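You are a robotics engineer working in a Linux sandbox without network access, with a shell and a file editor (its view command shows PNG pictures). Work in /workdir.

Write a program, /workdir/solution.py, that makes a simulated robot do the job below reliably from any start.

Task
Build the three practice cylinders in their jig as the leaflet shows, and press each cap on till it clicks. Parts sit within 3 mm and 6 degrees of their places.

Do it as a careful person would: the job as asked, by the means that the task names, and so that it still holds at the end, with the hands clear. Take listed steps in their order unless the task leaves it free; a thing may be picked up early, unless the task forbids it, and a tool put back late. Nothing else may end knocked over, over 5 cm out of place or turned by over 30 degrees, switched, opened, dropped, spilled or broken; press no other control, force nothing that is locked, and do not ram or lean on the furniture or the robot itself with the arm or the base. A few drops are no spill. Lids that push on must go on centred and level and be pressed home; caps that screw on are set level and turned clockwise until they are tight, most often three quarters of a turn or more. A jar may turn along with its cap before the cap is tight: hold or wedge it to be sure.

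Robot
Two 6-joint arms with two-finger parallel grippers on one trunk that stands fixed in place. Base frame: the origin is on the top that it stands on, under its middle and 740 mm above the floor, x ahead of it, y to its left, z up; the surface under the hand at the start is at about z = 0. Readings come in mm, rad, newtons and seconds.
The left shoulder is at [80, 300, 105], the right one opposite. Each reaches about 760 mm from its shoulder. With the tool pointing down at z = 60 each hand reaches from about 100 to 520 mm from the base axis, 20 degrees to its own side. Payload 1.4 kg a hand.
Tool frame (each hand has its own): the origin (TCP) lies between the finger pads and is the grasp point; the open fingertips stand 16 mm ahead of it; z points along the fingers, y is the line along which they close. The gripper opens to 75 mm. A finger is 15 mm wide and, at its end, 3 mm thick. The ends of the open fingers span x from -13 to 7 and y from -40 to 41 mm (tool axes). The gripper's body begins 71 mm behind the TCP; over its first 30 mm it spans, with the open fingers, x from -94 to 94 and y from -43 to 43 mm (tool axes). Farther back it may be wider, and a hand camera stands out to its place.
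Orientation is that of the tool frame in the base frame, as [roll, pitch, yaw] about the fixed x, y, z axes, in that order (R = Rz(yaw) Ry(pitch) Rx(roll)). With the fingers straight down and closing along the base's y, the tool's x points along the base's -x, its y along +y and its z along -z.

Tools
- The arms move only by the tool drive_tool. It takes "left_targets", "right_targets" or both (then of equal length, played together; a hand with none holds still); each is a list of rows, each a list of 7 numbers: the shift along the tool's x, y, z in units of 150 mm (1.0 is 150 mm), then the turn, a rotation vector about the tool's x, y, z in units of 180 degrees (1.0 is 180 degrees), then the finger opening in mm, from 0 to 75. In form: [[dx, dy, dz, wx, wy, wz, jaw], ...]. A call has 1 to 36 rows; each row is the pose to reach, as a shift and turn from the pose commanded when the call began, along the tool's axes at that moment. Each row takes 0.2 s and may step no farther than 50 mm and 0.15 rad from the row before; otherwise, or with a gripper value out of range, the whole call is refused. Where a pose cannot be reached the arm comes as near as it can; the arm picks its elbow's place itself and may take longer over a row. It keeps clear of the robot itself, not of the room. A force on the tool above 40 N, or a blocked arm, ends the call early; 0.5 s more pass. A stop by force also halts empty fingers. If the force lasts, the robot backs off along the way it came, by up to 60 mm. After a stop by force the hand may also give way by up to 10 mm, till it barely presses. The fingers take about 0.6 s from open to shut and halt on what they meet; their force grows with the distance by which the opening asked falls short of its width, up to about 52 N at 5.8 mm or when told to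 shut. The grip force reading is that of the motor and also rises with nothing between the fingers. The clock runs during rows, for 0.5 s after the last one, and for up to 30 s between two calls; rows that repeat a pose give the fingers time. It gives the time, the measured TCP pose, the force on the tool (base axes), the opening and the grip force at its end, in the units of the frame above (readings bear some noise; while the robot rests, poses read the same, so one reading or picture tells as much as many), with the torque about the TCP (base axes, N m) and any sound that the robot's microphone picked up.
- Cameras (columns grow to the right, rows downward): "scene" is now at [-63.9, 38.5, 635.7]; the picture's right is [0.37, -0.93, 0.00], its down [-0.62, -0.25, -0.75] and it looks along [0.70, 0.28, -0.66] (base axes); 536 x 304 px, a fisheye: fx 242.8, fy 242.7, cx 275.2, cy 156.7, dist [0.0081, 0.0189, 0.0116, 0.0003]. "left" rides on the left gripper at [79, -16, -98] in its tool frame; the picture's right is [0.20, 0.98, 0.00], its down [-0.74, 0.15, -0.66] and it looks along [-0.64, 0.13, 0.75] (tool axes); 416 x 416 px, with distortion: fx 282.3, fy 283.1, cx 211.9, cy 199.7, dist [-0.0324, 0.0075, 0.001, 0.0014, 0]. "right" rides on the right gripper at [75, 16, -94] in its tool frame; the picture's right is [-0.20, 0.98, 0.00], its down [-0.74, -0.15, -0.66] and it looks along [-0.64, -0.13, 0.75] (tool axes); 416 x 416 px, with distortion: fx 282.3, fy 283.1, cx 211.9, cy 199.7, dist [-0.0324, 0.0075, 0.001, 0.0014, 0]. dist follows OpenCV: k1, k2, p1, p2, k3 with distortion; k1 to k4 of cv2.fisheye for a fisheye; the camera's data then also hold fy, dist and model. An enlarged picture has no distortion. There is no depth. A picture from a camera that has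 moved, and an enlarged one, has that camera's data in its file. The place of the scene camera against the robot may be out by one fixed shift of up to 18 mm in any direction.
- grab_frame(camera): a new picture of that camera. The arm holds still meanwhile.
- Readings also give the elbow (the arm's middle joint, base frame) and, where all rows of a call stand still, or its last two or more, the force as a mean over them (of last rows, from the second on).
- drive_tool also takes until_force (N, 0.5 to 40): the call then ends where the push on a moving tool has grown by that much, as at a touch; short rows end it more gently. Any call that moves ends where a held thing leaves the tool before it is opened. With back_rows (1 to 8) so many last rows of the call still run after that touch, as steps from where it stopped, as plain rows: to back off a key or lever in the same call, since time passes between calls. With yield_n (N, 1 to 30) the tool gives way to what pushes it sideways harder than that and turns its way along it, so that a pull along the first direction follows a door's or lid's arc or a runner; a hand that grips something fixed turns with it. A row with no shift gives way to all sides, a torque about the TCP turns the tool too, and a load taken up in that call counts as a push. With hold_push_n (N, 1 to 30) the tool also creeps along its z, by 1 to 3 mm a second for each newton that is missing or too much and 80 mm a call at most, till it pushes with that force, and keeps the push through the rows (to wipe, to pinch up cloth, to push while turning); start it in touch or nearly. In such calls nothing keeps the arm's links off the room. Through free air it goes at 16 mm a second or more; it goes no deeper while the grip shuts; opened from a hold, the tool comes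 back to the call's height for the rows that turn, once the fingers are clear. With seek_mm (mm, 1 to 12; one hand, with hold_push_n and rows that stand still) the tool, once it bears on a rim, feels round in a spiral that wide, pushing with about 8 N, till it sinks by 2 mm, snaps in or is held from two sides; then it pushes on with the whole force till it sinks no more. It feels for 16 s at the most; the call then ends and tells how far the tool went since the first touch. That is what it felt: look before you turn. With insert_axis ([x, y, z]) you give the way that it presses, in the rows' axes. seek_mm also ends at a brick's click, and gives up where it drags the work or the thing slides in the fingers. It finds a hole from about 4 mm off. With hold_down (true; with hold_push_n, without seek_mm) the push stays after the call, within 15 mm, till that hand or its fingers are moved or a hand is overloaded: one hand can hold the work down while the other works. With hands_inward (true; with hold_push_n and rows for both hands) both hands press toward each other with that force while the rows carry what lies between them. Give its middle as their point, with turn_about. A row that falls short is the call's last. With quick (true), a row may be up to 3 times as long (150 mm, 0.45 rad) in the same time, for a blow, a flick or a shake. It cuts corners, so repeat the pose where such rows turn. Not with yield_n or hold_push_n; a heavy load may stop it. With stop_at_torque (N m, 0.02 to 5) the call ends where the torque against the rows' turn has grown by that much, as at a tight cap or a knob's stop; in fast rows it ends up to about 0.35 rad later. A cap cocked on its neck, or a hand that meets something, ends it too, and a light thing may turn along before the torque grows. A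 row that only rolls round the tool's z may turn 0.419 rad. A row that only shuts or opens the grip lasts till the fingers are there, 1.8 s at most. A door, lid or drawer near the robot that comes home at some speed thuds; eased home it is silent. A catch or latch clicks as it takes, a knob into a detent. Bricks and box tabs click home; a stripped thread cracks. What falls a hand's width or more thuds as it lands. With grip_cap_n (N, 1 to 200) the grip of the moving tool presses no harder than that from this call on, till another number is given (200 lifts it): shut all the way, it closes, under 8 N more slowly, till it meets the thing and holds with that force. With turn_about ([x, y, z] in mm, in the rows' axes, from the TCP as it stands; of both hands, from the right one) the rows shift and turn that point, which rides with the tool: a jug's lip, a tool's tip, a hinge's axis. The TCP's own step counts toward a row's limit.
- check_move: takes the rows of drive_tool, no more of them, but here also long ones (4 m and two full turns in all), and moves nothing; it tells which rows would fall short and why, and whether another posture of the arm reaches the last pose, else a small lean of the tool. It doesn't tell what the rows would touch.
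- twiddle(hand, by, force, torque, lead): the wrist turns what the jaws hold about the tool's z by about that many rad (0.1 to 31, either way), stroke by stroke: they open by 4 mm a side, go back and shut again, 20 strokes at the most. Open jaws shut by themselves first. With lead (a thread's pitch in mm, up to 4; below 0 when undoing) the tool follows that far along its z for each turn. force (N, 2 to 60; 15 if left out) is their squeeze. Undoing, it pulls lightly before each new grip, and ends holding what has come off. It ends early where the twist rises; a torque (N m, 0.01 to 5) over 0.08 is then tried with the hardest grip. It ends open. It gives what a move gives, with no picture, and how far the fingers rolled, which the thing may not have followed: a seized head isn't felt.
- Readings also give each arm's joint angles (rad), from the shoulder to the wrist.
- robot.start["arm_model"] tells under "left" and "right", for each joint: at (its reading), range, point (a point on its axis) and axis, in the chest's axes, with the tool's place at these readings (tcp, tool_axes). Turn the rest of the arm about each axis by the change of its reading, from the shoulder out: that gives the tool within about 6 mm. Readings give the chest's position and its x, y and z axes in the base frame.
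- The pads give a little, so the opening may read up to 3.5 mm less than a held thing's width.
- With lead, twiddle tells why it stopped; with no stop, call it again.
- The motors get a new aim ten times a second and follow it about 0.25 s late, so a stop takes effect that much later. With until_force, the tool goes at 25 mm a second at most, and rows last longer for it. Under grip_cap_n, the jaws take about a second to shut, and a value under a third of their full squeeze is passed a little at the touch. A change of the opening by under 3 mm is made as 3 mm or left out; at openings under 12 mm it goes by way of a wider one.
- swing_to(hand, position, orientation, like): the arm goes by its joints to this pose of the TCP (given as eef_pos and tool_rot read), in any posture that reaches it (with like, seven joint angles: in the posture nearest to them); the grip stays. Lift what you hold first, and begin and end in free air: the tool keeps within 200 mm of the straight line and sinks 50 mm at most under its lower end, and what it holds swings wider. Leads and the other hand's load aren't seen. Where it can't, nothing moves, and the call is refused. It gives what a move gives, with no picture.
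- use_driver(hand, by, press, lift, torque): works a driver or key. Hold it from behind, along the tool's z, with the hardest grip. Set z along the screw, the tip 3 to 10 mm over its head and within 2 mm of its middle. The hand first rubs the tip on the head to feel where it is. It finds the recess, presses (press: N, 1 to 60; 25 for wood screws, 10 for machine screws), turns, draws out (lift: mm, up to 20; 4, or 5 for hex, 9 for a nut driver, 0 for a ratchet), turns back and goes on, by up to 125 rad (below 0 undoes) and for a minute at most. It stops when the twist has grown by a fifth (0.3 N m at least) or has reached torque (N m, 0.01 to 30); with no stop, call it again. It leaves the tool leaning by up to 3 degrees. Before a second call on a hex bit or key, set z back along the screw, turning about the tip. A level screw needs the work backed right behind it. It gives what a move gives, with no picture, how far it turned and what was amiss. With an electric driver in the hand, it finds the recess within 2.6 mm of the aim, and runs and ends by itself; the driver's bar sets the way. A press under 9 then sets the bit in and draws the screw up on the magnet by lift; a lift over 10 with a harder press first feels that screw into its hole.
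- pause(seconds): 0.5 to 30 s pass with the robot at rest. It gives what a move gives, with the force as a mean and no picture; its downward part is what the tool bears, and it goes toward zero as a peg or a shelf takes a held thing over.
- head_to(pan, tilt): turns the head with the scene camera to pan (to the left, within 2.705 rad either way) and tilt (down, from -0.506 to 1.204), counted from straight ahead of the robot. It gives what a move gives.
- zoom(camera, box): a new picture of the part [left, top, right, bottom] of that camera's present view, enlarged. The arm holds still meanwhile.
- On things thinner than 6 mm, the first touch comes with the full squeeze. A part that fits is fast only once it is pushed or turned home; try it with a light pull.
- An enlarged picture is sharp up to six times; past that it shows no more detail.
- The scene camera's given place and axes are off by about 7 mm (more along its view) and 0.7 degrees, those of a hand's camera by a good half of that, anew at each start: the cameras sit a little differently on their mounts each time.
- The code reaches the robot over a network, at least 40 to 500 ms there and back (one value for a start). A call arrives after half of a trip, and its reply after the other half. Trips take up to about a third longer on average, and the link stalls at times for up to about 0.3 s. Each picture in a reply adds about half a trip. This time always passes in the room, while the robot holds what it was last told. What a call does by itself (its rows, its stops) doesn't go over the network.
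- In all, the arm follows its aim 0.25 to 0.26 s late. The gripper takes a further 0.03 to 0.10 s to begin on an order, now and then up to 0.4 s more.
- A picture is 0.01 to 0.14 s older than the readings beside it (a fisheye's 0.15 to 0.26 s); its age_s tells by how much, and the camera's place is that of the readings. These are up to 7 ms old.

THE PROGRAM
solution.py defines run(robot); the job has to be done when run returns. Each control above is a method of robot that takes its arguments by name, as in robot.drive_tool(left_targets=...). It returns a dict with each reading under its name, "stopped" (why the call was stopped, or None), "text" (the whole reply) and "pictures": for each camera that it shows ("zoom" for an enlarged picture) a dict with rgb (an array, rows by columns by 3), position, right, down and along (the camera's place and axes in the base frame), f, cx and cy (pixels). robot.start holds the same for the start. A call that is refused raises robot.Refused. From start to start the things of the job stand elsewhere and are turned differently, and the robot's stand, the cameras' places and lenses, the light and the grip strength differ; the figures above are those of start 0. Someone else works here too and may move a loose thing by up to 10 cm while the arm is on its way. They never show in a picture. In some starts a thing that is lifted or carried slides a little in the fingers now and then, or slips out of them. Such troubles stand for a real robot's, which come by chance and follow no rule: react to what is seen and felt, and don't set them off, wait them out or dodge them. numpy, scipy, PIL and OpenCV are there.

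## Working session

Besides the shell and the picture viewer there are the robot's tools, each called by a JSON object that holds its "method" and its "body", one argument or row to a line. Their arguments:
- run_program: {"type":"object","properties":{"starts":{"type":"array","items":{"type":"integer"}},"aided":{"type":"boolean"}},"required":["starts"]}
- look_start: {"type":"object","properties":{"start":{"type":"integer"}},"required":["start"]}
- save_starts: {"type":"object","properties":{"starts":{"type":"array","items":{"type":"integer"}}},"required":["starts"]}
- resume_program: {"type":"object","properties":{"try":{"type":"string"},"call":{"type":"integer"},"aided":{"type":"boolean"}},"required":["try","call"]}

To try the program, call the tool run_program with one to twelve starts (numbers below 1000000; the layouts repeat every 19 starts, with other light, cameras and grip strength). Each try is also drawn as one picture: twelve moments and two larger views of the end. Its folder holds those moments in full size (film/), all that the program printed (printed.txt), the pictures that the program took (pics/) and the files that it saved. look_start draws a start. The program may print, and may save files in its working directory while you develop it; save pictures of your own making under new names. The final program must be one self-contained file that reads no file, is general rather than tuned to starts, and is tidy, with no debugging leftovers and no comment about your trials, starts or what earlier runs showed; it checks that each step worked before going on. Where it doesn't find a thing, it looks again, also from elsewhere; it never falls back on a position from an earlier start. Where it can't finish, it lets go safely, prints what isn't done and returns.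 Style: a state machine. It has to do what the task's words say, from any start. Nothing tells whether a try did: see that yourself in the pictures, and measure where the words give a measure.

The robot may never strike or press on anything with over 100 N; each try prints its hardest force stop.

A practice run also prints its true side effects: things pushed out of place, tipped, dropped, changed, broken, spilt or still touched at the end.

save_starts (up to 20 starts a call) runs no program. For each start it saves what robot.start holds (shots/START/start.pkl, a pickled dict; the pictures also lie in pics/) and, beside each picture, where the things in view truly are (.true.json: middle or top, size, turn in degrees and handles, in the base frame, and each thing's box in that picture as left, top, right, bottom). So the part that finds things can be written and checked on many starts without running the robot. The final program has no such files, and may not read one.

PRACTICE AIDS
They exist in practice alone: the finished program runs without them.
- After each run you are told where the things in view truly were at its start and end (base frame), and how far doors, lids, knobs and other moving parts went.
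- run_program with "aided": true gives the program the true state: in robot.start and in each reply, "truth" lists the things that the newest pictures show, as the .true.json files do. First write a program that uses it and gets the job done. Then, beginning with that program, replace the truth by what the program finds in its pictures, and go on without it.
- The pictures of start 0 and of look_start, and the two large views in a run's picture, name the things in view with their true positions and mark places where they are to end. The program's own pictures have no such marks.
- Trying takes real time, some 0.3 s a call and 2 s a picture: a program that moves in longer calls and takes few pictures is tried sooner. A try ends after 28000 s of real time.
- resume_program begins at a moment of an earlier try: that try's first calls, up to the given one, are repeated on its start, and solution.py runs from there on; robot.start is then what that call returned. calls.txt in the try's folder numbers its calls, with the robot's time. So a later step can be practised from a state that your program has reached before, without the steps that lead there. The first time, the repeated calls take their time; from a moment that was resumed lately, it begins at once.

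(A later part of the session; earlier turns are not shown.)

```bash
cd /workdir; cat src/30_arm.py src/40_plan.py
```

```text
# ---------------------------------------------------------------- the arms

TRAVEL_Z = 85.0     # at this height of the TCP the fingers pass over everything on the bench


class Trouble(Exception):
    """A step did not work out."""


class Linkage:
    """An arm's geometry, for telling where it can reach and where its links then are."""

    def __init__(self, model, chest):
        at, limits = np.array(model["at"]), np.array(model["range"])
        base, shoulder, _, elbow, wrist, side_joint, roll_joint = np.array(model["point"]) + chest
        roll_axis = np.array(model["axis"][6])
        knuckle = roll_joint + roll_axis * ((side_joint - roll_joint) @ roll_axis)
        self.axis = base * (1, 1, 0)
        self.shoulder = np.array([norm((shoulder - base)[:2]), shoulder[2]])
        self.upper, self.fore = norm(elbow - shoulder), norm(wrist - elbow)
        self.link = norm(knuckle - wrist)
        self.knuckle = np.array(model["tool_axes"]) @ (knuckle - model["tcp"] - chest)
        slopes = [np.arctan2(norm(v[:2]), v[2]) for v in (elbow - shoulder, wrist - elbow)]
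        self.zero = np.array([slopes[0] - at[1], slopes[1] - slopes[0] - at[3],
                              at[1] + at[3] - slopes[1], -limits[5].mean(), 0.0])
        self.limits = limits[[1, 3, 4, 5, 6]]

    def bearing(self, point):
        return np.arctan2(*(point - self.axis)[1::-1])

    def posture(self, T):
        """The least angle left to a joint's end (below 0 out of reach), and the places of
        shoulder, elbow, wrist and knuckle."""
        knuckle = carry(T, self.knuckle)
        plane = turn(self.bearing(knuckle) * UP)
        R = plane.T @ T[:3, :3]
        pitch = np.arctan2(R[0, 2], R[2, 2]) % (2 * np.pi)
        swing, roll = np.arcsin(np.clip(R[1, 2], -1, 1)), np.arctan2(R[1, 0], R[1, 1])
        end = np.array([norm((knuckle - self.axis)[:2]), knuckle[2]])
        wrist = end - self.link * np.array([np.sin(pitch), np.cos(pitch)])
        span = wrist - self.shoulder
        cosine = (span @ span - self.upper ** 2 - self.fore ** 2) / (2 * self.upper * self.fore)
        bend = np.arccos(np.clip(cosine, -1, 1))
        slope = np.arctan2(*span) - np.arctan2(self.fore * np.sin(bend),
                                               self.upper + self.fore * np.cos(bend))
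        joints = np.array([slope, bend, pitch - slope - bend, swing, roll]) - self.zero
        room = min((joints - self.limits[:, 0]).min(), (self.limits[:, 1] - joints).min(),
                   0.92 - cosine)
        elbow = self.shoulder + self.upper * np.array([np.sin(slope), np.cos(slope)])
        flat = np.array([self.shoulder, elbow, wrist, end])
        return room, self.axis + np.insert(flat, 1, 0, axis=1) @ plane.T


class Arm:
    """One arm with its camera. T is the best guess of the tool's true pose: the readings, put
    right by the error that the camera last measured against a thing on the bench."""

    def __init__(self, robot, side):
        self.robot, self.side = robot, side
        start = robot.start
        self.linkage = Linkage(start["arm_model"][side], np.array(start["chest position"]))
        self.lens = start["pictures"][side]
        self.jaw, self.parked = 75.0, False
        self.tilt, self.offset = np.eye(3), np.zeros(3)
        self.take(start)
        self.mount = inv(self.reading) @ camera_pose(self.lens)

    def take(self, reply):
        rotation = Rotation.from_euler("xyz", reply[f"{self.side}_tool_rot"]).as_matrix()
        self.reading = pose(rotation, reply[f"{self.side}_eef_pos"])
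        self.force = np.array(reply[f"{self.side}_wrist_force"])
        self.width = reply[f"{self.side}_grip_width"]
        self.reply = reply

    def plane(self, T):
        return turn(self.linkage.bearing(carry(T, self.linkage.knuckle)) * UP)

    @property
    def T(self):
        plane = self.plane(self.reading)
        return pose(plane @ self.tilt @ plane.T @ self.reading[:3, :3],
                    self.reading[:3, 3] - self.offset)

    def as_read(self, T):
        """What the readings will be with the tool truly at T."""
        plane = self.plane(T)
        return pose(plane @ self.tilt.T @ plane.T @ T[:3, :3], T[:3, 3] + self.offset)

    def register(self, seen, known, trust=1.0):
        """Learns the readings' error from a thing that is seen at one pose and is at another."""
        relative, plane = inv(self.T) @ seen, self.plane(self.reading)
        correction = turn(trust * turn_of(known[:3, :3] @ seen[:3, :3].T))
        self.tilt = plane.T @ correction @ plane @ self.tilt
        self.offset += (self.T @ relative)[:3, 3] - known[:3, 3]

    def rows(self, poses):
        back = inv(self.reading)
        steps = [back @ self.as_read(T) for T in poses]
        return {f"{self.side}_targets": [
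            [*map(float, S[:3, 3] / 150), *map(float, turn_of(S[:3, :3]) / np.pi), self.jaw]
            for S in steps]}

    def drive(self, poses, jaw=None, **guards):
        """Moves through the poses, one row each; tells whether it got to the last one."""
        self.jaw = self.jaw if jaw is None else float(np.clip(jaw, 0, 75))
        self.parked = False
        self.take(self.robot.drive_tool(**self.rows(poses), **guards))
        return not self.reply["stopped"]

    def heard(self, *sounds):
        lines = [text for text in self.reply["text"].splitlines() if text.startswith("heard")]
        return any(sound in text for sound, text in product(sounds, lines))

    def route(self, start, goal, stride):
        """Poses from start to goal, on an arc round the arm's base, eased at both ends."""
        def polar(T):
            bearing = self.linkage.bearing(T[:3, 3])
            rest = turn(-heading(T) * UP) @ T[:3, :3]
            radius = norm((T[:3, 3] - self.linkage.axis)[:2])
            return np.array([radius, bearing, T[2, 3], wrap(heading(T) - bearing)]), rest

        (a, rest), (b, goal_rest) = polar(start), polar(goal)
        d, swing = b - a, turn_of(goal_rest @ rest.T)
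        length = norm([d[0], d[1] * max(a[0], b[0]), d[2]])
        angle = abs(d[1] + d[3]) + norm(swing)
        count = int(np.ceil(max(length / stride, angle / 0.11, 1e-3)))
        shares = np.arange(1, count + 1) / count
        poses = []
        for share in 0.5 * shares + 0.25 * (1 - np.cos(np.pi * shares)):
            radius, bearing, z, yaw = a + share * d
            poses.append(pose(turn((bearing + yaw) * UP) @ turn(share * swing) @ rest,
                              self.linkage.axis + (radius * np.cos(bearing),
                                                   radius * np.sin(bearing), z)))
        return poses

    def move(self, *goals, jaw=None, stride=35.0):
        """Moves through free air to each of the goals in turn."""
        poses = [self.T]
        for goal in goals:
            poses += self.route(poses[-1], goal, stride)
        for first in range(1, len(poses), 30):
            lead = self.route(self.T, poses[first], stride)[:-1] if first > 1 else []
            if not self.drive(lead + poses[first:first + 30], jaw):
                raise Trouble(f"the {self.side} arm stopped: {self.reply['stopped']}")
        if norm(self.T[:3, 3] - goals[-1][:3, 3]) > 20:
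            raise Trouble(f"the {self.side} arm fell short")

    def first_blocked(self, *goals):
        """The number of the first of these goals that the robot would stop short of, or None."""
        legs = [self.route(start, goal, 35.0)[::-5][::-1]
                for start, goal in zip((self.T,) + goals, goals)]
        text = self.robot.check_move(**self.rows(sum(legs, [])[:36]))["text"]
        short = re.search(r"short: rows? (\d+)", text)
        return short and int(np.searchsorted(np.cumsum([len(leg) for leg in legs]), int(short[1])))

    def lower(self, goal, stride, force):
        """Goes straight to goal, unless it meets a push of that force; tells whether it did."""
        start = self.T
        way, swing = goal[:3, 3] - start[:3, 3], turn_of(goal[:3, :3] @ start[:3, :3].T)
        count = int(np.clip(np.ceil(norm(way) / stride), 1 + norm(swing) / 0.1, 35))
        return self.drive([pose(turn(share * swing) @ start[:3, :3], start[:3, 3] + share * way)
                           for share in np.arange(1, count + 1) / count], until_force=force)

    def raised(self, z):
        """The present pose, lifted so that the TCP is at least at this height."""
        return shift(z=max(z - self.T[2, 3], 0)) @ self.T

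    def grip(self, opening):
        self.drive([self.T], opening)

    def park(self):
        """Goes up and aside, out of the way of the other arm and of the scene camera."""
        if not self.parked:
            side = np.sign(self.linkage.axis[1])
            rest = pose(tool_rotation(side * 15 * DEG, 50 * DEG), (280, side * 360, 330))
            self.move(self.raised(TRAVEL_Z), rest)
            self.parked = True

    def look(self, points=None):
        """A picture from the hand's camera: enlarged to hold these points, or the whole view."""
        height, width = self.lens["rgb"].shape[:2]
        box = [0, 0, width, height]
        if points is not None:
            local = carry(inv(self.T @ self.mount), points)
            pixels = local[:, :2] / np.maximum(local[:, 2:], 20) * self.lens["f"]
            pixels += self.lens["cx"], self.lens["cy"]
            low, high = pixels.min(0), pixels.max(0)
            half = np.clip((high - low).max() / 2, 36, min(height, width) / 2)
            middle = np.clip((low + high) / 2, half, np.array([width, height]) - half)
            box = np.r_[middle - half, middle + half]
        reply = self.robot.zoom(camera=self.side, box=[int(round(v)) for v in box])
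        view = View(reply["pictures"]["zoom"], self.T @ self.mount)
        margin = int(1.2 / view.pixel_size(self.T[:3, 3]) + 2)
        view.cover([carry(self.T, hull) for hull in Fingers(self.width).hulls()], margin)
        return view

    def calibrate(self):
        """Finds where the camera truly sits on the gripper, from the open fingers' outline."""
        fingers, upright = Fingers(self.width), pose(np.diag([1.0, -1.0, -1.0]))
        view = self.look(carry(self.T, [(x, y, z) for y in (-62, 62)
                                        for x, z in ((20, 25), (-15, -30))]))
        view.camera = upright @ self.mount
        view.covered[:] = 0
        _, guess = search(view, fingers, upright, 21, heights=np.arange(-15, 16, 3))[0]
        found = fit([view], fingers, guess, (2, 1.5, 1, 0.7, 0.5, 0.5), 10,
                    np.array([0.4, 0.01, 0.6]) * DEG)
        if found.support < 0.55:
            return False
        self.mount = inv(found.T) @ upright @ self.mount
        return True


# ---------------------------------------------------------------- choosing how to hold a part

CLEAR_Z = 62.0          # nothing that belongs to the job stands higher than this
BENCH_DEPTH = 560.0     # leaflets may stand beyond this x
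PICK_MARGIN, PUT_MARGIN = 18.0, 8.0     # how much wider than a part the fingers open
RELAY_COST = 7.0        # a way that costs more is weighed against one by a spot on the table
LEANS = np.array([-30, -20, -10, 0, 5, 10, 15, 20, 25, 30, 35, 40, 50]) * DEG


@dataclass
class Stance:
    """How the hand stands at an upright part; back draws the fingertips back from its middle."""
    yaw: float
    lean: float
    back: float = 0.0
    cost: float = 0.0

    def at(self, shape, place):
        """The tool's pose that holds the part whose foot is at place."""
        R = tool_rotation(self.yaw, self.lean)
        position = place - R @ (0.5 + 4 * np.sin(self.lean) - self.back, 0, 14)
        position[2] = place[2] + shape.grip_z - (Fingers.TIP @ R[2]).min()
        return pose(R, position)


@cache
def hand_points(opening):
    """Points over the fingers, the gripper's body and the camera, in the tool's frame."""
    fingers = Fingers(opening)
    tip, knee, root = (np.array(c, float) for c in (fingers.TIP, fingers.KNEE, fingers.ROOT))
    levels = [tip + s * (knee - tip) for s in (0, 0.25, 0.5, 0.75)]
    levels += [knee + s * (root - knee) for s in (0, 0.2, 0.4, 0.6, 0.8, 1)]
    finger = np.vstack([c[:2] + s * (c[2:] - c[:2]) for c in levels for s in np.linspace(0, 1, 5)])
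    body = [(x, y, z) for x in (-94, -50, 15) for y in (-43, 0, 43) for z in (-71, -101)]
    camera = [(x, y, z) for x, z in ((68, -82), (96, -88), (96, -120)) for y in (-36, 0, 36)]
    return np.vstack([*fingers.both(finger), body, camera])


def robot_gap(arm, T, links):
    """How far the hand stays from its own upper arm, the two bases and the head's pole."""
    balls = np.array([(85, 20 * np.sign(arm.mount[1, 3]), -143, 25), (-2, 37, -18, 19),
                      (-2, -37, -18, 19), (-10, 47, -64, 26), (-10, -47, -64, 26)])
    centres, base = carry(T, balls[:, :3]), arm.linkage.axis
    other_base = base * (1, -1, 1)
    gaps = [norm(links[2:, :2], axis=1).min() - 90]
    for start, end, radius in ((links[0], links[1], 40), (base, base + 140 * UP, 45),
                               (other_base, other_base + 140 * UP, 80), (0 * UP, 700 * UP, 35)):
        along = np.clip((centres - start) @ (end - start) / norm(end - start) ** 2, 0, 1)
        gaps += list(norm(centres - start - np.outer(along, end - start), axis=1)
                     - balls[:, 3] - radius)
    return min(gaps)


class Site:
    """A place where an arm may work on a part, with the things around it."""

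    def __init__(self, arm, shape, place, margin, things):
        self.arm, self.shape, self.place = arm, shape, place
        self.hand = hand_points(shape.grip_width + margin)
        self.near = [(other, inv(T)) for other, T in things
                     if not isinstance(other, Round) or norm((T[:3, 3] - place)[:2]) < 160]

    def cost(self, stance):
        """What speaks against this stance, and how near the hand then comes to a thing."""
        arm, shape, T = self.arm, self.shape, stance.at(self.shape, self.place)
        room, links = arm.linkage.posture(arm.as_read(T))
        if room < 0.04:
            return np.inf, np.inf
        room = min(room, arm.linkage.posture(arm.as_read(shift(z=CLEAR_Z - self.place[2]) @ T))[0])
        points, own = carry(T, self.hand), robot_gap(arm, arm.as_read(T), links)
        if room < 0.04 or own < -2:
            return np.inf, np.inf
        gap = min([other.gaps(carry(back, points)).min() for other, back in self.near]
                  + [points[-27:, 2].min() - 15])
        if gap < 1.0:
            return np.inf, gap
        eye = carry(shift(z=15) @ T, arm.mount[:3, 3])
        marks = self.place + ring(shape.radius, shape.height / 2, 6)[:, :3]
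        hidden = np.zeros(len(marks), bool)
        for other, back in self.near:
            if isinstance(other, Round):
                hidden |= other.hides(carry(back, marks), carry(back, eye), 1.0)
        return (30 * max(0.16 - room, 0) + 0.02 * max(28 - own, 0) ** 2 + 0.15 * max(9 - gap, 0) ** 2
                + 0.06 * max(points[:, 0].max() - BENCH_DEPTH, 0) + 8 * hidden.mean()
                + 0.3 * stance.back), gap

    def stances(self, lean, facing, favourite, weight):
        """The possible stances with this lean, the best first. Their headings go round in steps
        from facing, and weight tells how much the favourite heading is preferred."""
        found = []
        for yaw in facing + np.arange(24) * 15 * DEG:
            for back in (0.0, 3.0):
                stance = Stance(favourite + wrap(yaw - favourite), lean, back)
                cost, gap = self.cost(stance)
                stance.cost = cost + weight * (stance.yaw - favourite) ** 2
                found += [stance] if np.isfinite(cost) else []
                if gap > 4 or self.place[2] > 0:
                    break
        return sorted(found, key=lambda stance: stance.cost)


def table_ways(arm, shape, place, things, facing):
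    """For each lean, the stances for taking a part from the table or leaving it there."""
    site = Site(arm, shape, place, PICK_MARGIN, things)
    return [site.stances(lean, facing, arm.linkage.bearing(place), 0.5) for lean in LEANS]


def jig_ways(arm, shape, place, things, facing):
    """The same for putting it into the jig, whose labels are best seen when facing it."""
    site = Site(arm, shape, place, PUT_MARGIN, things)
    return [site.stances(lean, facing, facing, 2.0) if -DEG < lean < 28 * DEG else []
            for lean in LEANS]


@dataclass
class Grasp:
    """One way for an arm to take a part from one place to another: by the first of these stances
    at either end."""
    arm: Arm = None
    picks: list = ()
    puts: list = ()

    @property
    def pick(self):
        return self.picks[0]

    @property
    def put(self):
        return self.puts[0]

    @property
    def cost(self):
        if not (self.picks and self.puts):
            return np.inf
        return self.pick.cost + self.put.cost + 12 * (self.pick.lean - 8 * DEG) ** 2


def best_grasp(pick_ways, put_ways):
    """The best arm and lean, from the ways that each arm has at the two places."""
    return min((Grasp(arm, picks, puts) for arm in pick_ways
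                for picks, puts in zip(pick_ways[arm], put_ways[arm])),
               key=lambda grasp: grasp.cost)
```

```bash
cd /workdir; cat src/50_job.py; cat dbg.py
```

```text
# ---------------------------------------------------------------- the job

@dataclass(frozen=True)
class Step:
    """One part's way into the jig, by the heights of its foot over the table."""
    shape: Round
    slot: int
    rim: float      # where it meets what it goes into or over
    inside: float   # below this it is surely in
    low: float      # how far down the fingers take it
    seat: float     # where it ends

    def __str__(self):
        return f"{self.shape.name} of the {HOUSINGS[self.slot].colour} cylinder"

    def at(self, z):
        return shift(0, JIG.POCKETS[self.slot], z)


LEAFLET = (
    [Step(shape, slot, rim=12, inside=8.8, low=6, seat=6) for slot, shape in enumerate(HOUSINGS)],
    [Step(shape, slot, rim=27, inside=14, low=9, seat=9)
     for slot, shape in enumerate((SMALL_PISTON, LARGE_PISTON, LARGE_PISTON))],
    [Step(SPRING, slot, rim=47, inside=35, low=30, seat=15) for slot in range(3)],
    [Step(CAP, slot, rim=47, inside=30.8, low=28.5, seat=27.2) for slot in range(3)])


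def around(shape, T, margin):
    """Points that a picture has to hold to show the part with that margin."""
    reach = shape.radius + margin
    return carry(T, np.vstack([ring(reach, z, reach)[:, :3] for z in (0, shape.height)]))


class Job:
    """The state machine. Each state is a method that returns the next state."""
    TRIES_PER_STEP = 6

    def __init__(self, robot):
        self.robot = robot
        self.arms = [Arm(robot, side) for side in ("left", "right")]
        self.done, self.given_up = [], []
        self.troubles = Counter()
        self.jig, self.camera_drop, self.surveys = None, 0.0, 0
        self.loose, self.missed, self.mirages, self.lookouts = [], [], [], []
        self.catches, self.known_ways = 0, {}
        self.step = self.part = self.plan = self.spot = self.held = None

    def run(self):
        state = self.prepare
        while state:
            try:
                state = state()
            except (Trouble, self.robot.Refused) as trouble:
                print(f"Trouble in '{state.__name__}': {trouble}")
                self.troubles[self.step] += 1
                state = self.recover if sum(self.troubles.values()) < 30 else None
        for step in sum(LEAFLET, []):
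            if step not in self.done:
                print(f"Not done: {step}")

    # ------------------------------------------------------------ what is known

    @property
    def arm(self):
        return self.plan.arm

    def open_steps(self):
        """What is left of the first of the leaflet's steps that is not through."""
        dead = {step.slot for step in self.given_up}
        left = ([step for step in steps if step not in self.done and step.slot not in dead]
                for steps in LEAFLET)
        return next((steps for steps in left if steps), [])

    def stock(self, shape):
        """The surest sightings of loose parts of this shape, no more than there can be."""
        count = sum(step.shape is shape and step not in self.done for step in sum(LEAFLET, []))
        return [part for part in self.loose if part.shape is shape][:count]

    def built(self, without_slot=None):
        return [(step.shape, self.jig @ step.at(step.seat)) for step in self.done
                if step.slot != without_slot]

    def things(self, without=None, without_slot=None):
        """What the hand has to keep clear of."""
        shapes = {part.shape for part in self.loose}
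        parts = [part for shape in shapes for part in self.stock(shape) if part is not without]
        return ([(JIG, self.jig)] + self.built(without_slot)
                + [(part.shape, shift(*part.place)) for part in parts])

    def note(self, parts):
        """Adds sightings, but none that were disproved or are known already."""
        self.loose += [part for part in parts if not any(
            other.shape is part.shape and norm(other.place - part.place) < 1.9 * part.shape.radius
            for other in self.loose + self.mirages)]
        self.known_ways = {}
        self.loose.sort(key=lambda part: -part.merit * (1 if part.place[0] < 535 else 0.75))

    def free_spots(self):
        """Free places on the table between the arms."""
        grid = np.array(list(product(range(190, 471, 20), range(-220, 221, 20), [0.0])))
        room = np.min([shape.gaps(carry(inv(T), grid)) for shape, T in self.things(self.part)], 0)
        spots = []
        for k in np.argsort(0.1 * norm(grid - (300, 0, 0), axis=1) - np.minimum(room, 70)):
            if room[k] > 36 and all(norm(grid[k] - spot) > 70 for spot in spots):
                spots.append(grid[k])
        return spots[:14]

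    def ways(self, find, shape, place, things):
        """Each arm's ways to work at place; they are kept till something changes."""
        key, facing = (shape, *place), np.arctan2(self.jig[1, 0], self.jig[0, 0])
        if key not in self.known_ways:
            self.known_ways[key] = {arm: find(arm, shape, place, things, facing)
                                    for arm in self.arms}
        return self.known_ways[key]

    def make_room(self, arm):
        for idle in self.arms:
            if idle is not arm:
                idle.park()

    # ------------------------------------------------------------ looking round

    def prepare(self):
        for arm in self.arms:
            if not arm.calibrate():
                arm.park()
                arm.calibrate()
        return self.survey

    def bench_views(self):
        """Enlarged pictures of the whole bench from the scene camera."""
        self.robot.head_to(pan=(0.0, 0.12, -0.12)[self.surveys % 3], tilt=1.05)
        picture = self.robot.grab_frame(camera="scene")["pictures"]["scene"]
        rim = list(product(np.linspace(*BENCH[:, 0], 3), np.linspace(*BENCH[:, 1], 3), [0, 38]))
        local = carry(inv(camera_pose(picture)), rim)
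        aside = norm(local[:, :2], axis=1, keepdims=True)
        pixels = local[:, :2] / aside * np.arctan2(aside, local[:, 2:]) * picture["f"]
        pixels = np.clip(pixels + (picture["cx"], picture["cy"]), 0, picture["rgb"].shape[1::-1])
        overlap, low = 24, pixels.min(0)
        pitch = (pixels.max(0) - low - overlap) / (4, 2)
        views = []
        for tile in product(range(4), range(2)):
            box = np.r_[low + pitch * tile, low + pitch * tile + pitch + overlap]
            zoom = self.robot.zoom(camera="scene", box=[int(v) for v in box])["pictures"]["zoom"]
            views.append(View(zoom, shift(z=-self.camera_drop) @ camera_pose(zoom)))
        return views

    def survey(self):
        for arm in self.arms:
            arm.park()
        views, first = self.bench_views(), self.jig is None
        self.surveys += 1
        if first:
            found = find_jig(views)
            if found.support < 0.7:
                raise Trouble("the jig is not to be seen")
            self.jig, self.camera_drop = upright(found.T, found.T[:3, 3] * (1, 1, 0)), found.T[2, 3]
            for view in views:
                view.camera = shift(z=-self.camera_drop) @ view.camera
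        self.loose = []
        self.note(find_parts(views, self.jig))
        self.lookouts = [np.array([x, y, 0.0])
                         for x, y in product((200, 330, 460), range(-420, 421, 120))]
        return self.take_bearings if first else self.choose

    def take_bearings(self):
        """Finds how the arms' readings lie against the scene camera, by a look at the jig."""
        arm = self.arms[0 if self.jig[1, 3] > 0 else 1]
        arm.move(Stance(0, 10 * DEG).at(CAP, self.jig[:3, 3] + 75 * UP))
        self.sight_jig(arm, radius=40)
        for other in self.arms:
            other.offset = arm.offset.copy()
        return self.choose

    def sweep(self):
        """Looks for a missing part with a hand's camera, from one more place."""
        near = self.jig[:3, 3] if self.part is None else self.part.place
        self.lookouts.sort(key=lambda place: -norm(place - near))
        place = self.lookouts.pop()
        arm = self.arms[0 if place[1] > 0 else 1]
        T = Stance(arm.linkage.bearing(place), 10 * DEG).at(SPRING, place + 110 * UP)
        if arm.linkage.posture(T)[0] > 0.05:
            self.make_room(arm)
            arm.move(arm.raised(TRAVEL_Z), T, jaw=75)
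            self.note(find_parts([arm.look()], self.jig))
        return self.choose

    # ------------------------------------------------------------ planning

    def choose(self):
        """Settles which part goes where next, and by which arm."""
        steps = self.open_steps()
        if not steps:
            return self.finish
        shapes = {step.shape for step in steps}
        parts = [part for shape in shapes for part in self.stock(shape)]
        if not parts:
            self.step = steps[0]
            return self.sweep if self.lookouts else self.give_up
        picks = {part: self.ways(table_ways, part.shape, part.place, self.things(part))
                 for part in parts}
        puts = {step: self.ways(jig_ways, step.shape, (self.jig @ step.at(step.low))[:3, 3],
                                self.things(None, step.slot)) for step in steps}
        grasps = {(step, part): best_grasp(picks[part], puts[step])
                  for step, part in product(steps, parts) if step.shape is part.shape}

        def cost(pair):
            return min(grasps[pair].cost, RELAY_COST + 5) if pair in grasps else 100

        pairs = min((list(zip(steps, order))
                     for order in permutations(parts + [None] * len(steps), len(steps))),
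                    key=lambda pairs: sum(map(cost, pairs)))
        self.step, self.part = min(pairs, key=cost)
        self.plan, self.spot = grasps[self.step, self.part], None
        if self.plan.cost > RELAY_COST:
            self.plan_relay(picks[self.part], puts[self.step])
        if not np.isfinite(self.plan.cost):
            raise Trouble(f"no way to take the {self.part.shape.name}")
        return self.rehearse

    def plan_relay(self, pick_ways, put_ways):
        """Takes the way over a free spot on the table if that is the better one."""
        least, things = self.plan.cost - 2, self.things(self.part)
        for spot in self.free_spots():
            ways = self.ways(table_ways, self.part.shape, spot, things)
            first, second = best_grasp(pick_ways, ways), best_grasp(ways, put_ways)
            if second.cost < RELAY_COST and first.cost + second.cost < least:
                least, self.plan, self.spot = first.cost + second.cost, first, spot

    def rehearse(self):
        """Has the robot check the way, and strikes out a stance that it can't take."""
        arm, shape = self.arm, self.part.shape
        self.make_room(arm)
        grasp, put = self.over_part(shape.grip_z), self.plan.put.at(shape, self.target())
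        aside = [shift(*4 * sign * arm.plane(grasp)[:, axis]) @ grasp
                 for sign, axis in product((1, -1), (0, 1))]
        blocked = arm.first_blocked(
            arm.raised(TRAVEL_Z), self.over_part(CLEAR_Z + 8), self.over_part(30), *aside,
            self.over_part(CLEAR_Z), shift(z=CLEAR_Z - self.target()[2]) @ put, put)
        if blocked is None:
            return self.approach
        (self.plan.picks if blocked < 8 else self.plan.puts).pop(0)
        return self.choose

    # ------------------------------------------------------------ fetching a part

    def target(self):
        return self.in_slot(self.step.low) if self.spot is None else self.spot

    def over_part(self, tips):
        """The tool's pose for the grasp, lifted till the fingertips are at this height. Close to
        the arm's own base the way up slants outward."""
        shape, place = self.part.shape, self.part.place
        away = place - self.arm.linkage.axis
        slant = 0.6 * away / norm(away) * max(tips - 30, 0) * (norm(away) < 150)
        return shift(*slant + (tips - shape.grip_z) * UP) @ self.plan.pick.at(shape, place)

    def approach(self):
        """Goes over the part, and makes sure that it is there and free to take."""
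        arm, part, shape = self.arm, self.part, self.part.shape
        stand_off = shift(x=min(BENCH_DEPTH - 45 - part.place[0], 0))
        arm.move(arm.raised(TRAVEL_Z), stand_off @ self.over_part(CLEAR_Z + 8), jaw=75)
        view = arm.look()
        sightings = find_parts([view], self.jig)
        same = [other for other in sightings if other.shape is shape
                and norm(other.place - part.place) < 30]
        if not same:
            if any(norm(other.place - part.place) < 12 for other in self.missed):
                self.mirages.append(part)
            self.missed.append(part)
            raise Trouble(f"the {shape.name} is not where it was")
        seen = min(same, key=lambda other: norm(other.place - part.place))
        error = shift(*part.place - seen.T[:3, 3])
        arm.register(seen.T, upright(seen.T, part.place), 0)
        view.camera = error @ view.camera
        things = self.things(part) + [(other.shape, error @ other.T) for other in sightings
                                      if other is not seen and other.merit > 0.4]
        clutter = Clutter(view, things + [(shape, error @ seen.T)])
        site = Site(arm, shape, part.place, PICK_MARGIN, things + [(clutter, np.eye(4))])
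        pick = self.plan.pick
        self.plan.picks = site.stances(pick.lean, pick.yaw, pick.yaw, 2.0)
        while self.plan.picks and arm.first_blocked(
                *map(self.over_part, (CLEAR_Z, 30, shape.grip_z))) is not None:
            self.plan.picks.pop(0)
        if not self.plan.picks:
            self.known_ways = {}
            raise Trouble(f"the {shape.name} is hemmed in")
        arm.move(self.over_part(CLEAR_Z), jaw=shape.grip_width + PICK_MARGIN)
        return self.grasp

    def grasp(self):
        arm, part, shape = self.arm, self.part, self.part.shape
        for tips, radius in ((CLEAR_Z, 12), (shape.height + 7, 6), (shape.height + 7, 5)):
            if tips < CLEAR_Z:
                arm.move(self.over_part(tips), stride=15)
            view = arm.look(around(shape, shift(*part.place), radius + 5))
            seen = locate(view, shape, shift(*part.place), radius, 3 * DEG, self.things(part))
            if seen.support < 0.5 or colour_of(view, shape, seen.T) != shape.colour:
                raise Trouble(f"the {shape.name} does not show plainly")
            arm.register(seen.T, upright(seen.T, part.place), 0.7)
            if tips < CLEAR_Z and norm((arm.T - self.over_part(tips))[:2, 3]) < 3:
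                break
        goal = self.over_part(shape.grip_z)
        for _ in range(3):
            if arm.lower(goal, 5, 8) or arm.T[2, 3] < goal[2, 3] + 2:
                break
        else:
            raise Trouble(f"the fingers do not get down round the {shape.name}")
        self.held = inv(arm.T) @ upright(seen.T, part.place)
        arm.grip(0)
        self.feel_held()
        return self.carry

    def feel_held(self):
        if abs(self.arm.width - (self.part.shape.grip_width - 1.5)) > 3:
            raise Trouble(f"the {self.part.shape.name} is not between the fingers")

    def measure_held(self):
        """Finds how the part sits in the fingers."""
        arm, shape = self.arm, self.part.shape
        self.feel_held()
        view = arm.look(around(shape, arm.T @ self.held, 10))
        seen = locate(view, shape, arm.T @ self.held, 7, 6 * DEG)
        if seen.support < 0.55:
            raise Trouble(f"the {shape.name} has shifted in the fingers")
        self.held = inv(arm.T) @ seen.T

    def tool_for(self, foot):
        """The tool's pose that has the held part upright with its foot at this point."""
        R = tool_rotation(self.plan.put.yaw, self.plan.put.lean)
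        R = turn_onto(R @ self.held[:3, 2], UP) @ R
        return pose(R, foot - R @ self.held[:3, 3])

    def foot(self):
        return (self.arm.T @ self.held)[:3, 3]

    def carry(self):
        arm = self.arm
        arm.move(self.over_part(30 + self.part.shape.grip_z),
                 self.over_part(CLEAR_Z + self.part.shape.grip_z), stride=20)
        self.feel_held()
        arm.move(self.tool_for(self.target() * (1, 1, 0) + CLEAR_Z * UP), stride=25)
        self.measure_held()
        return self.align if self.spot is None else self.set_down

    def set_down(self):
        """Stands the part on the free spot."""
        arm, shape = self.arm, self.part.shape
        arm.move(self.tool_for(self.spot + 16 * UP), stride=15)
        for _ in range(3):
            if arm.lower(self.tool_for(self.spot - 7 * UP), 2, 6) or self.foot()[2] < 6:
                break
        self.part.T, self.held, self.known_ways = shift(*self.foot()[:2]), None, {}
        arm.grip(shape.grip_width + PICK_MARGIN)
        arm.move(arm.raised(TRAVEL_Z), stride=15)
        return self.choose

    # ------------------------------------------------------------ putting it in

    def sight_jig(self, arm, radius=0):
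        """Takes the arm's bearings from the jig; tells whether the held part sits as it did."""
        view = arm.look()
        cover = self.things()[1:] if self.held is None else self.things(self.part)[1:] + [
            (self.part.shape, arm.T @ self.held)]
        guess, reaches = self.jig, (4, 3, 2, 1.5, 1, 0.7)
        found = fit([view], JIG, guess, reaches, 15, 6 * DEG, cover) if not radius else Fit(guess)
        if found.support < 0.75:
            _, guess = search(view, JIG, guess, max(radius, 15), (-6, 0, 6),
                              np.arange(-4, 5, 2) * DEG, cover[-1:], step=3)[0]
            move = guess @ inv(self.jig)
            cover = [(shape, move @ T) for shape, T in cover[:-1]] + cover[-1:]
            found = fit([view], JIG, guess, reaches, 15, 6 * DEG, cover)
        if found.support < 0.65:
            raise Trouble("the jig does not show plainly")
        steady = True
        if self.held is not None:
            shape, expected = self.part.shape, arm.T @ self.held
            seen = fit([view], shape, expected, (2, 1.5, 1, 0.8), 0.7, 1.5 * DEG)
            steady = seen.support > 0.55 and norm((seen.T - expected)[:3, 3]) < 1.2
        arm.register(found.T, self.jig)
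        return steady

    def in_slot(self, z):
        return (self.jig @ self.step.at(z))[:3, 3]

    def hover(self, z):
        """Comes to this height over the slot, always by the same last moves, so that the joints'
        friction and play act the same way each time."""
        arm, goal = self.arm, self.tool_for(self.in_slot(z))
        sideways = arm.plane(goal)[:, 1]
        arm.move(shift(*(4 * sideways + 7 * UP)) @ goal, shift(z=7) @ goal, goal, goal, stride=12)

    def align(self):
        """Brings the part's foot just over the rim that it has to pass."""
        rim = self.step.rim
        self.sight_jig(self.arm, radius=25)
        if rim < 20:
            self.hover(rim + 18)
            self.sight_jig(self.arm)
        for _ in range(7):
            self.hover(rim + 4)
            self.feel_held()
            if not self.sight_jig(self.arm):
                self.arm.move(shift(z=CLEAR_Z - self.foot()[2]) @ self.arm.T, stride=15)
                self.measure_held()
            elif norm((self.foot() - self.in_slot(0))[:2]) < 1.0:
                break
        return self.insert

    def insert(self):
        """Lowers the part gently, and sees how far it has got."""
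        arm, step = self.arm, self.step
        for _ in range(4):
            way = (self.in_slot(step.low - 1) - self.foot()) * (0.5, 0.5, 1)
            arm.lower(shift(*way) @ arm.T, 2, 9)
            self.feel_held()
            self.sight_jig(self.arm)
            if self.foot()[2] < step.inside:
                return self.press if step.shape is CAP else self.release
            if self.foot()[2] > step.rim - 2.5 and arm.force[2] > 4:
                break
        self.catches += 1
        if self.catches % 4 == 0:
            raise Trouble(f"the {step.shape.name} does not go in")
        arm.move(shift(z=CLEAR_Z + 4 - self.foot()[2]) @ arm.T, stride=10)
        self.measure_held()
        return self.align

    def press(self):
        """Presses the cap down till it clicks."""
        arm, depth = self.arm, 0.0
        while depth < 24 and arm.force[2] < 33:
            arm.drive([shift(z=-z) @ arm.T for z in (1, 2, 3)])
            depth += 3
            if arm.heard("snap", "click"):
                arm.drive([shift(z=max(depth - 4, 0) * share) @ arm.T for share in (0.5, 1)])
                return self.release
        raise Trouble("the cap does not click")

    def release(self):
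        arm = self.arm
        arm.grip(self.step.shape.grip_width + PUT_MARGIN)
        self.held, self.known_ways = None, {}
        self.loose.remove(self.part)
        arm.move(arm.raised(arm.T[2, 3] + 12), arm.raised(75), stride=12)
        return self.check

    def check(self):
        """Makes sure that the part sits in its place."""
        arm, step = self.arm, self.step
        arm.grip(75)
        self.sight_jig(self.arm)
        seat = self.jig @ step.at(step.seat)
        view = arm.look(around(RED_HOUSING, self.jig @ step.at(15), 12))
        seen = locate(view, step.shape, seat, 2, 3 * DEG, [(JIG, self.jig)] + self.built())
        self.done.append(step)
        print(f"Done: {step}")
        return self.choose

    # ------------------------------------------------------------ trouble and the end

    def recover(self):
        """Frees the hand without harm, and starts again from a fresh look."""
        if self.held is not None and self.arm.width > 4:
            arm = self.arm
            arm.move(shift(z=max(CLEAR_Z - self.foot()[2], 0)) @ arm.T, stride=10)
            self.spot, self.plan.puts = self.part.place, self.plan.picks
            arm.move(self.tool_for(self.spot + CLEAR_Z * UP), stride=25)
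            self.set_down()
        self.held = None
        if self.step and self.troubles[self.step] >= self.TRIES_PER_STEP:
            self.given_up.append(self.step)
        return self.survey

    def give_up(self):
        print(f"No {self.step.shape.name} is to be found")
        self.given_up.append(self.step)
        return self.choose

    def finish(self):
        for arm in self.arms:
            arm.park()
        return None


def run(robot):
    Job(robot).run()


# ---- development logging
import pickle,time,traceback
np.set_printoptions(precision=1,suppress=True,linewidth=200)
LOG=[];NOTE=[];JOB=[None]
def note(*a):
    j=JOB[0];NOTE.append(f"[{max(x.reply.get('time_s',0) for x in j.arms):.0f}] "+' '.join(f'{x:.2f}' if isinstance(x,(float,np.floating)) else str(x) for x in a))
def rec(tag,view,items,others=()):
    if not hasattr(view,'idx'):
        view.idx=len(LOG);LOG.append([tag,cv2.imencode('.jpg',view.rgb.astype(np.uint8),[1,97])[1].tobytes(),view.f,view.centre,view.camera,cv2.imencode('.png',view.covered)[1].tobytes(),[],[(s.name,T) for s,T in others]])
    LOG[view.idx][6]+=[(s.name,T) for s,T in items];return view.idx
def _wrap(name):
    f=globals()[name]
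    def g(*a,**k):
        r=f(*a,**k);who=traceback.extract_stack(limit=3)[-2].name
        if name=='locate':
            i=rec(who,a[0],[(COIL if a[1] is SPRING else a[1],r.T)],a[5] if len(a)>5 else ());note(' locate',who,f'#{i}',a[1].name,'sup',r.support,'cl',r.closeness,r.seen,'d',r.T[:3,3]-a[2][:3,3],'tilt',r.T[:2,2]/DEG,colour_of(a[0],a[1],r.T))
        elif name=='find_parts':
            for v in a[0]: i=rec(who,v,[(p.shape,p.T) for p in r])
            note(' parts',who,f'#{i}',[(p.shape.name,*p.place[:2].round().astype(int).tolist(),round(float(p.merit),2)) for p in r][:16])
        elif who=='sight_jig':
            i=rec('jig',a[0][0],[(a[1],r.T)],a[6] if len(a)>6 else ());note('  fit',f'#{i}',a[1].name,'sup',r.support,r.seen,'d',r.T[:3,3]-a[2][:3,3])
        return r
    globals()[name]=g
for _n in ('locate','find_parts','fit'): _wrap(_n)
def _state(name):
    f=getattr(Job,name)
    def g(self,*a,**k):
        if name not in('sight_jig','hover'): note(name.upper())
        try: r=f(self,*a,**k)
        except Exception as e: note('!!',name,repr(e));raise
        if name in('choose','approach') and r.__name__ in('rehearse','grasp'): p=self.plan;note('=====' if name=='choose' else ' restance',self.step,self.part.place[:2],p.arm.side,np.array([p.pick.lean,p.pick.yaw,p.put.yaw])/DEG,p.pick.back,'cost',float(p.cost),'spot',self.spot)
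        if name=='sight_jig' and self.held is not None: note('  foot',carry(inv(self.jig),self.foot())-(0,JIG.POCKETS[self.step.slot],0),'tilt',(self.arm.T@self.held)[:2,2]/DEG,'F',self.arm.force,'steady',r,'off',self.arm.offset)
        return r
    g.__name__=name;setattr(Job,name,g)
for _n in [n for n in 'prepare take_bearings rehearse survey sweep choose approach grasp carry set_down align insert press push release check recover give_up finish sight_jig right_part'.split() if hasattr(Job,n)]: _state(_n)
_drive=Arm.drive
def drive(self,poses,jaw=None,**g):
    r=_drive(self,poses,jaw,**g);rp=self.reply
    ex=[l for l in rp['text'].split('\n') if l and not l.startswith(('left_','right_','time_s','chest','head pan','left joints','right joints'))]
    who=[f.name for f in traceback.extract_stack(limit=5)[:-1] if f.name not in('g','run','drive')]
    note('   mv','/'.join(who[-2:]),len(poses),'err',(self.T-poses[-1])[:3,3],'F',self.force,'w',self.width,(rp['stopped'] or '')[:110],[x for x in ex if x!=rp['stopped']] or '');return r
Arm.drive=drive
_fb=Arm.first_blocked
def fb(self,*g):
    r=_fb(self,*g)
    if r is not None: note('  blocked',r)
    return r
Arm.first_blocked=fb
def run(robot):
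    JOB[0]=Job(robot);t0=time.process_time()
    try: JOB[0].run()
    finally:
        pickle.dump(LOG,open('log.pkl','wb'));open('notes.txt','w').write('\n'.join(NOTE)+'\n');print('cpu',round(time.process_time()-t0))
```

```bash
cd /workdir; ls runs | tail -30; ls dev; cat dev/lib.py dev/data.py dev/t_app.py dev/show.py
```

```text
010_start27
010_start28
010_start29
010_start30
010_start31
010_start32
010_start33
011_start34
011_start35
011_start36
011_start37
011_start38
011_start39
011_start40
012_start41
013_start32
014_start43
014_start51
014_start52
014_start55
015_start32
015_start33
016_start42
016_start44
016_start45
016_start46
016_start47
016_start48
016_start70
016_start71
around.pkl
cands.pkl
data.py
fitfing.py
fitjig.py
fitparts.py
fitspring.py
jigfit.pkl
lib.py
meas.py
probeR.pkl
show.py
sp-1.pkl
sp1.pkl
t_app.py
t_cands.py
t_coil.py
t_coil2.py
t_find.py
t_find2.py
t_find3.py
t_find4.py
t_fing.py
t_fit.py
t_fit2.py
t_fit3.py
t_ik.py
t_jam.py
t_near.py
t_park.py
t_plan.py
t_probe.py
t_survey.py
t_v.py
t_way.py
import glob,sys,pickle,time
for _f in sorted(glob.glob('/workdir/src/[0-8]*.py')): exec(compile(open(_f).read(),_f,'exec'))
sys.path.append('/workdir');from mont import mont
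np.set_printoptions(precision=2,suppress=True,linewidth=170)
def toolT(r,s): return pose(Rotation.from_euler('xyz',r[s+'_tool_rot']).as_matrix(),r[s+'_eef_pos'])
def draw(view,items,others=(),text=None,k=1):
    im=np.clip(view.rgb[...,::-1],0,255).astype(np.uint8).copy()
    im[view.covered>0]=im[view.covered>0]*0.8+np.array([30,0,30])
    im=cv2.resize(im,None,fx=k,fy=k)
    for n,(shape,T) in enumerate(items):
        P,_=view.outline(shape,T,False,[o for o in others if o[1] is not T]);u=view.project(P);u=u[view.cells(u)[1]]
        for q in u: cv2.circle(im,tuple(np.rint(((q+.5)*k-.5)*8).astype(int)),8,[(0,255,0),(0,255,255),(255,0,255),(255,255,0)][n%4],-1,cv2.LINE_AA,3)
    if text: cv2.putText(im,text,(3,im.shape[0]-8),0,0.45,(0,255,255),1)
    return im
from show import *
import re
def approaches(pat='01[4-9]*'):
    for d in sorted(glob.glob('/workdir/runs/'+pat)):
        if not os.path.exists(d+'/log.pkl'): continue
        log=pickle.load(open(d+'/log.pkl','rb'));cur=None
        for l in open(d+'/notes.txt'):
            m=re.search(r'===== (.*?) of the .*?\[ *([-\d.]+) +([-\d.]+) *\]',l)
            if m: cur=SH[m[1]],np.array([float(m[2]),float(m[3]),0])
            m=re.search(r'parts approach #(\d+)',l)
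            if m: yield d[-7:],int(m[1]),cur[0],cur[1],load(log[int(m[1])])
def rgb_of(view,shape,T):
    points = np.vstack([ring((inner + outer) / 2, z0 + share * (z1 - z0), 1.5)[:, :3] for inner, outer, z0, z1 in shape.solids for share in (0.25, 0.75)])
    at, shown = view.cells(view.project(carry(T, points)))
    return np.median(view.rgb[at][shown], axis=0) / view.white()
from data import *
S={}
for d,i,shape,pl,(tag,v,items,oth) in approaches():
    g=search(v,shape,shift(*pl),27,(-8,0,8),step=1.5)[0]
    f=fit([v],shape,g[1],(2.5,2,1.5,1.2),6,3*DEG)
    found=any(s is shape and norm(T[:2,3]-pl[:2])<30 for s,T in items)
    c=rgb_of(v,shape,f.T);S.setdefault(shape.name,[]).append([g[0],f.support,*c,c[2]/c[0]])
    if not found or f.support<0.75 or colour_of(v,shape,f.T)!=shape.colour: print(d,i,shape.name,found,round(g[0],2),round(f.support,2),(f.T[:3,3]-pl).round(0),c,colour_of(v,shape,f.T))
for k,x in S.items(): print(k,len(x),np.min(x,0),np.median(x,0),np.max(x,0))
from lib import *
import os
SH={s.name:s for s in (BLACK_HOUSING,RED_HOUSING,SILVER_HOUSING,SMALL_PISTON,LARGE_PISTON,SPRING,CAP,JIG,COIL)}
def rundir(n): return sorted(glob.glob('/workdir/runs/*'))[-1] if n=='last' else sorted(glob.glob(f'/workdir/runs/*_start{n}'))[-1]
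def load(e):
    tag,rgb,f,c,cam,cov,items,oth=e
    if isinstance(rgb,bytes): rgb=cv2.imdecode(np.frombuffer(rgb,np.uint8),1)
    if isinstance(cov,bytes): cov=cv2.imdecode(np.frombuffer(cov,np.uint8),0)
    v=View(dict(rgb=rgb,f=f,cx=c[0],cy=c[1]),cam);v.covered=cov
    return tag,v,[(SH[n],T) for n,T in items],[(SH[n],T) for n,T in oth]
if __name__=='__main__':
    log=pickle.load(open(rundir(sys.argv[1])+'/log.pkl','rb'));sel=sys.argv[2].split(',');ims=[]
    for i,e in enumerate(log):
        if e[0] in sel or str(i) in sel or any('-' in s and int(s.split('-')[0])<=i<=int(s.split('-')[1]) for s in sel):
            tag,v,items,oth=load(e);ims.append(draw(v,[] if len(sys.argv)>5 else items,oth,f'{i} {tag}'))
    mont(ims,'/workdir/pics/m.png',int(sys.argv[3]) if len(sys.argv)>3 else 4,int(sys.argv[4]) if len(sys.argv)>4 else None)
```

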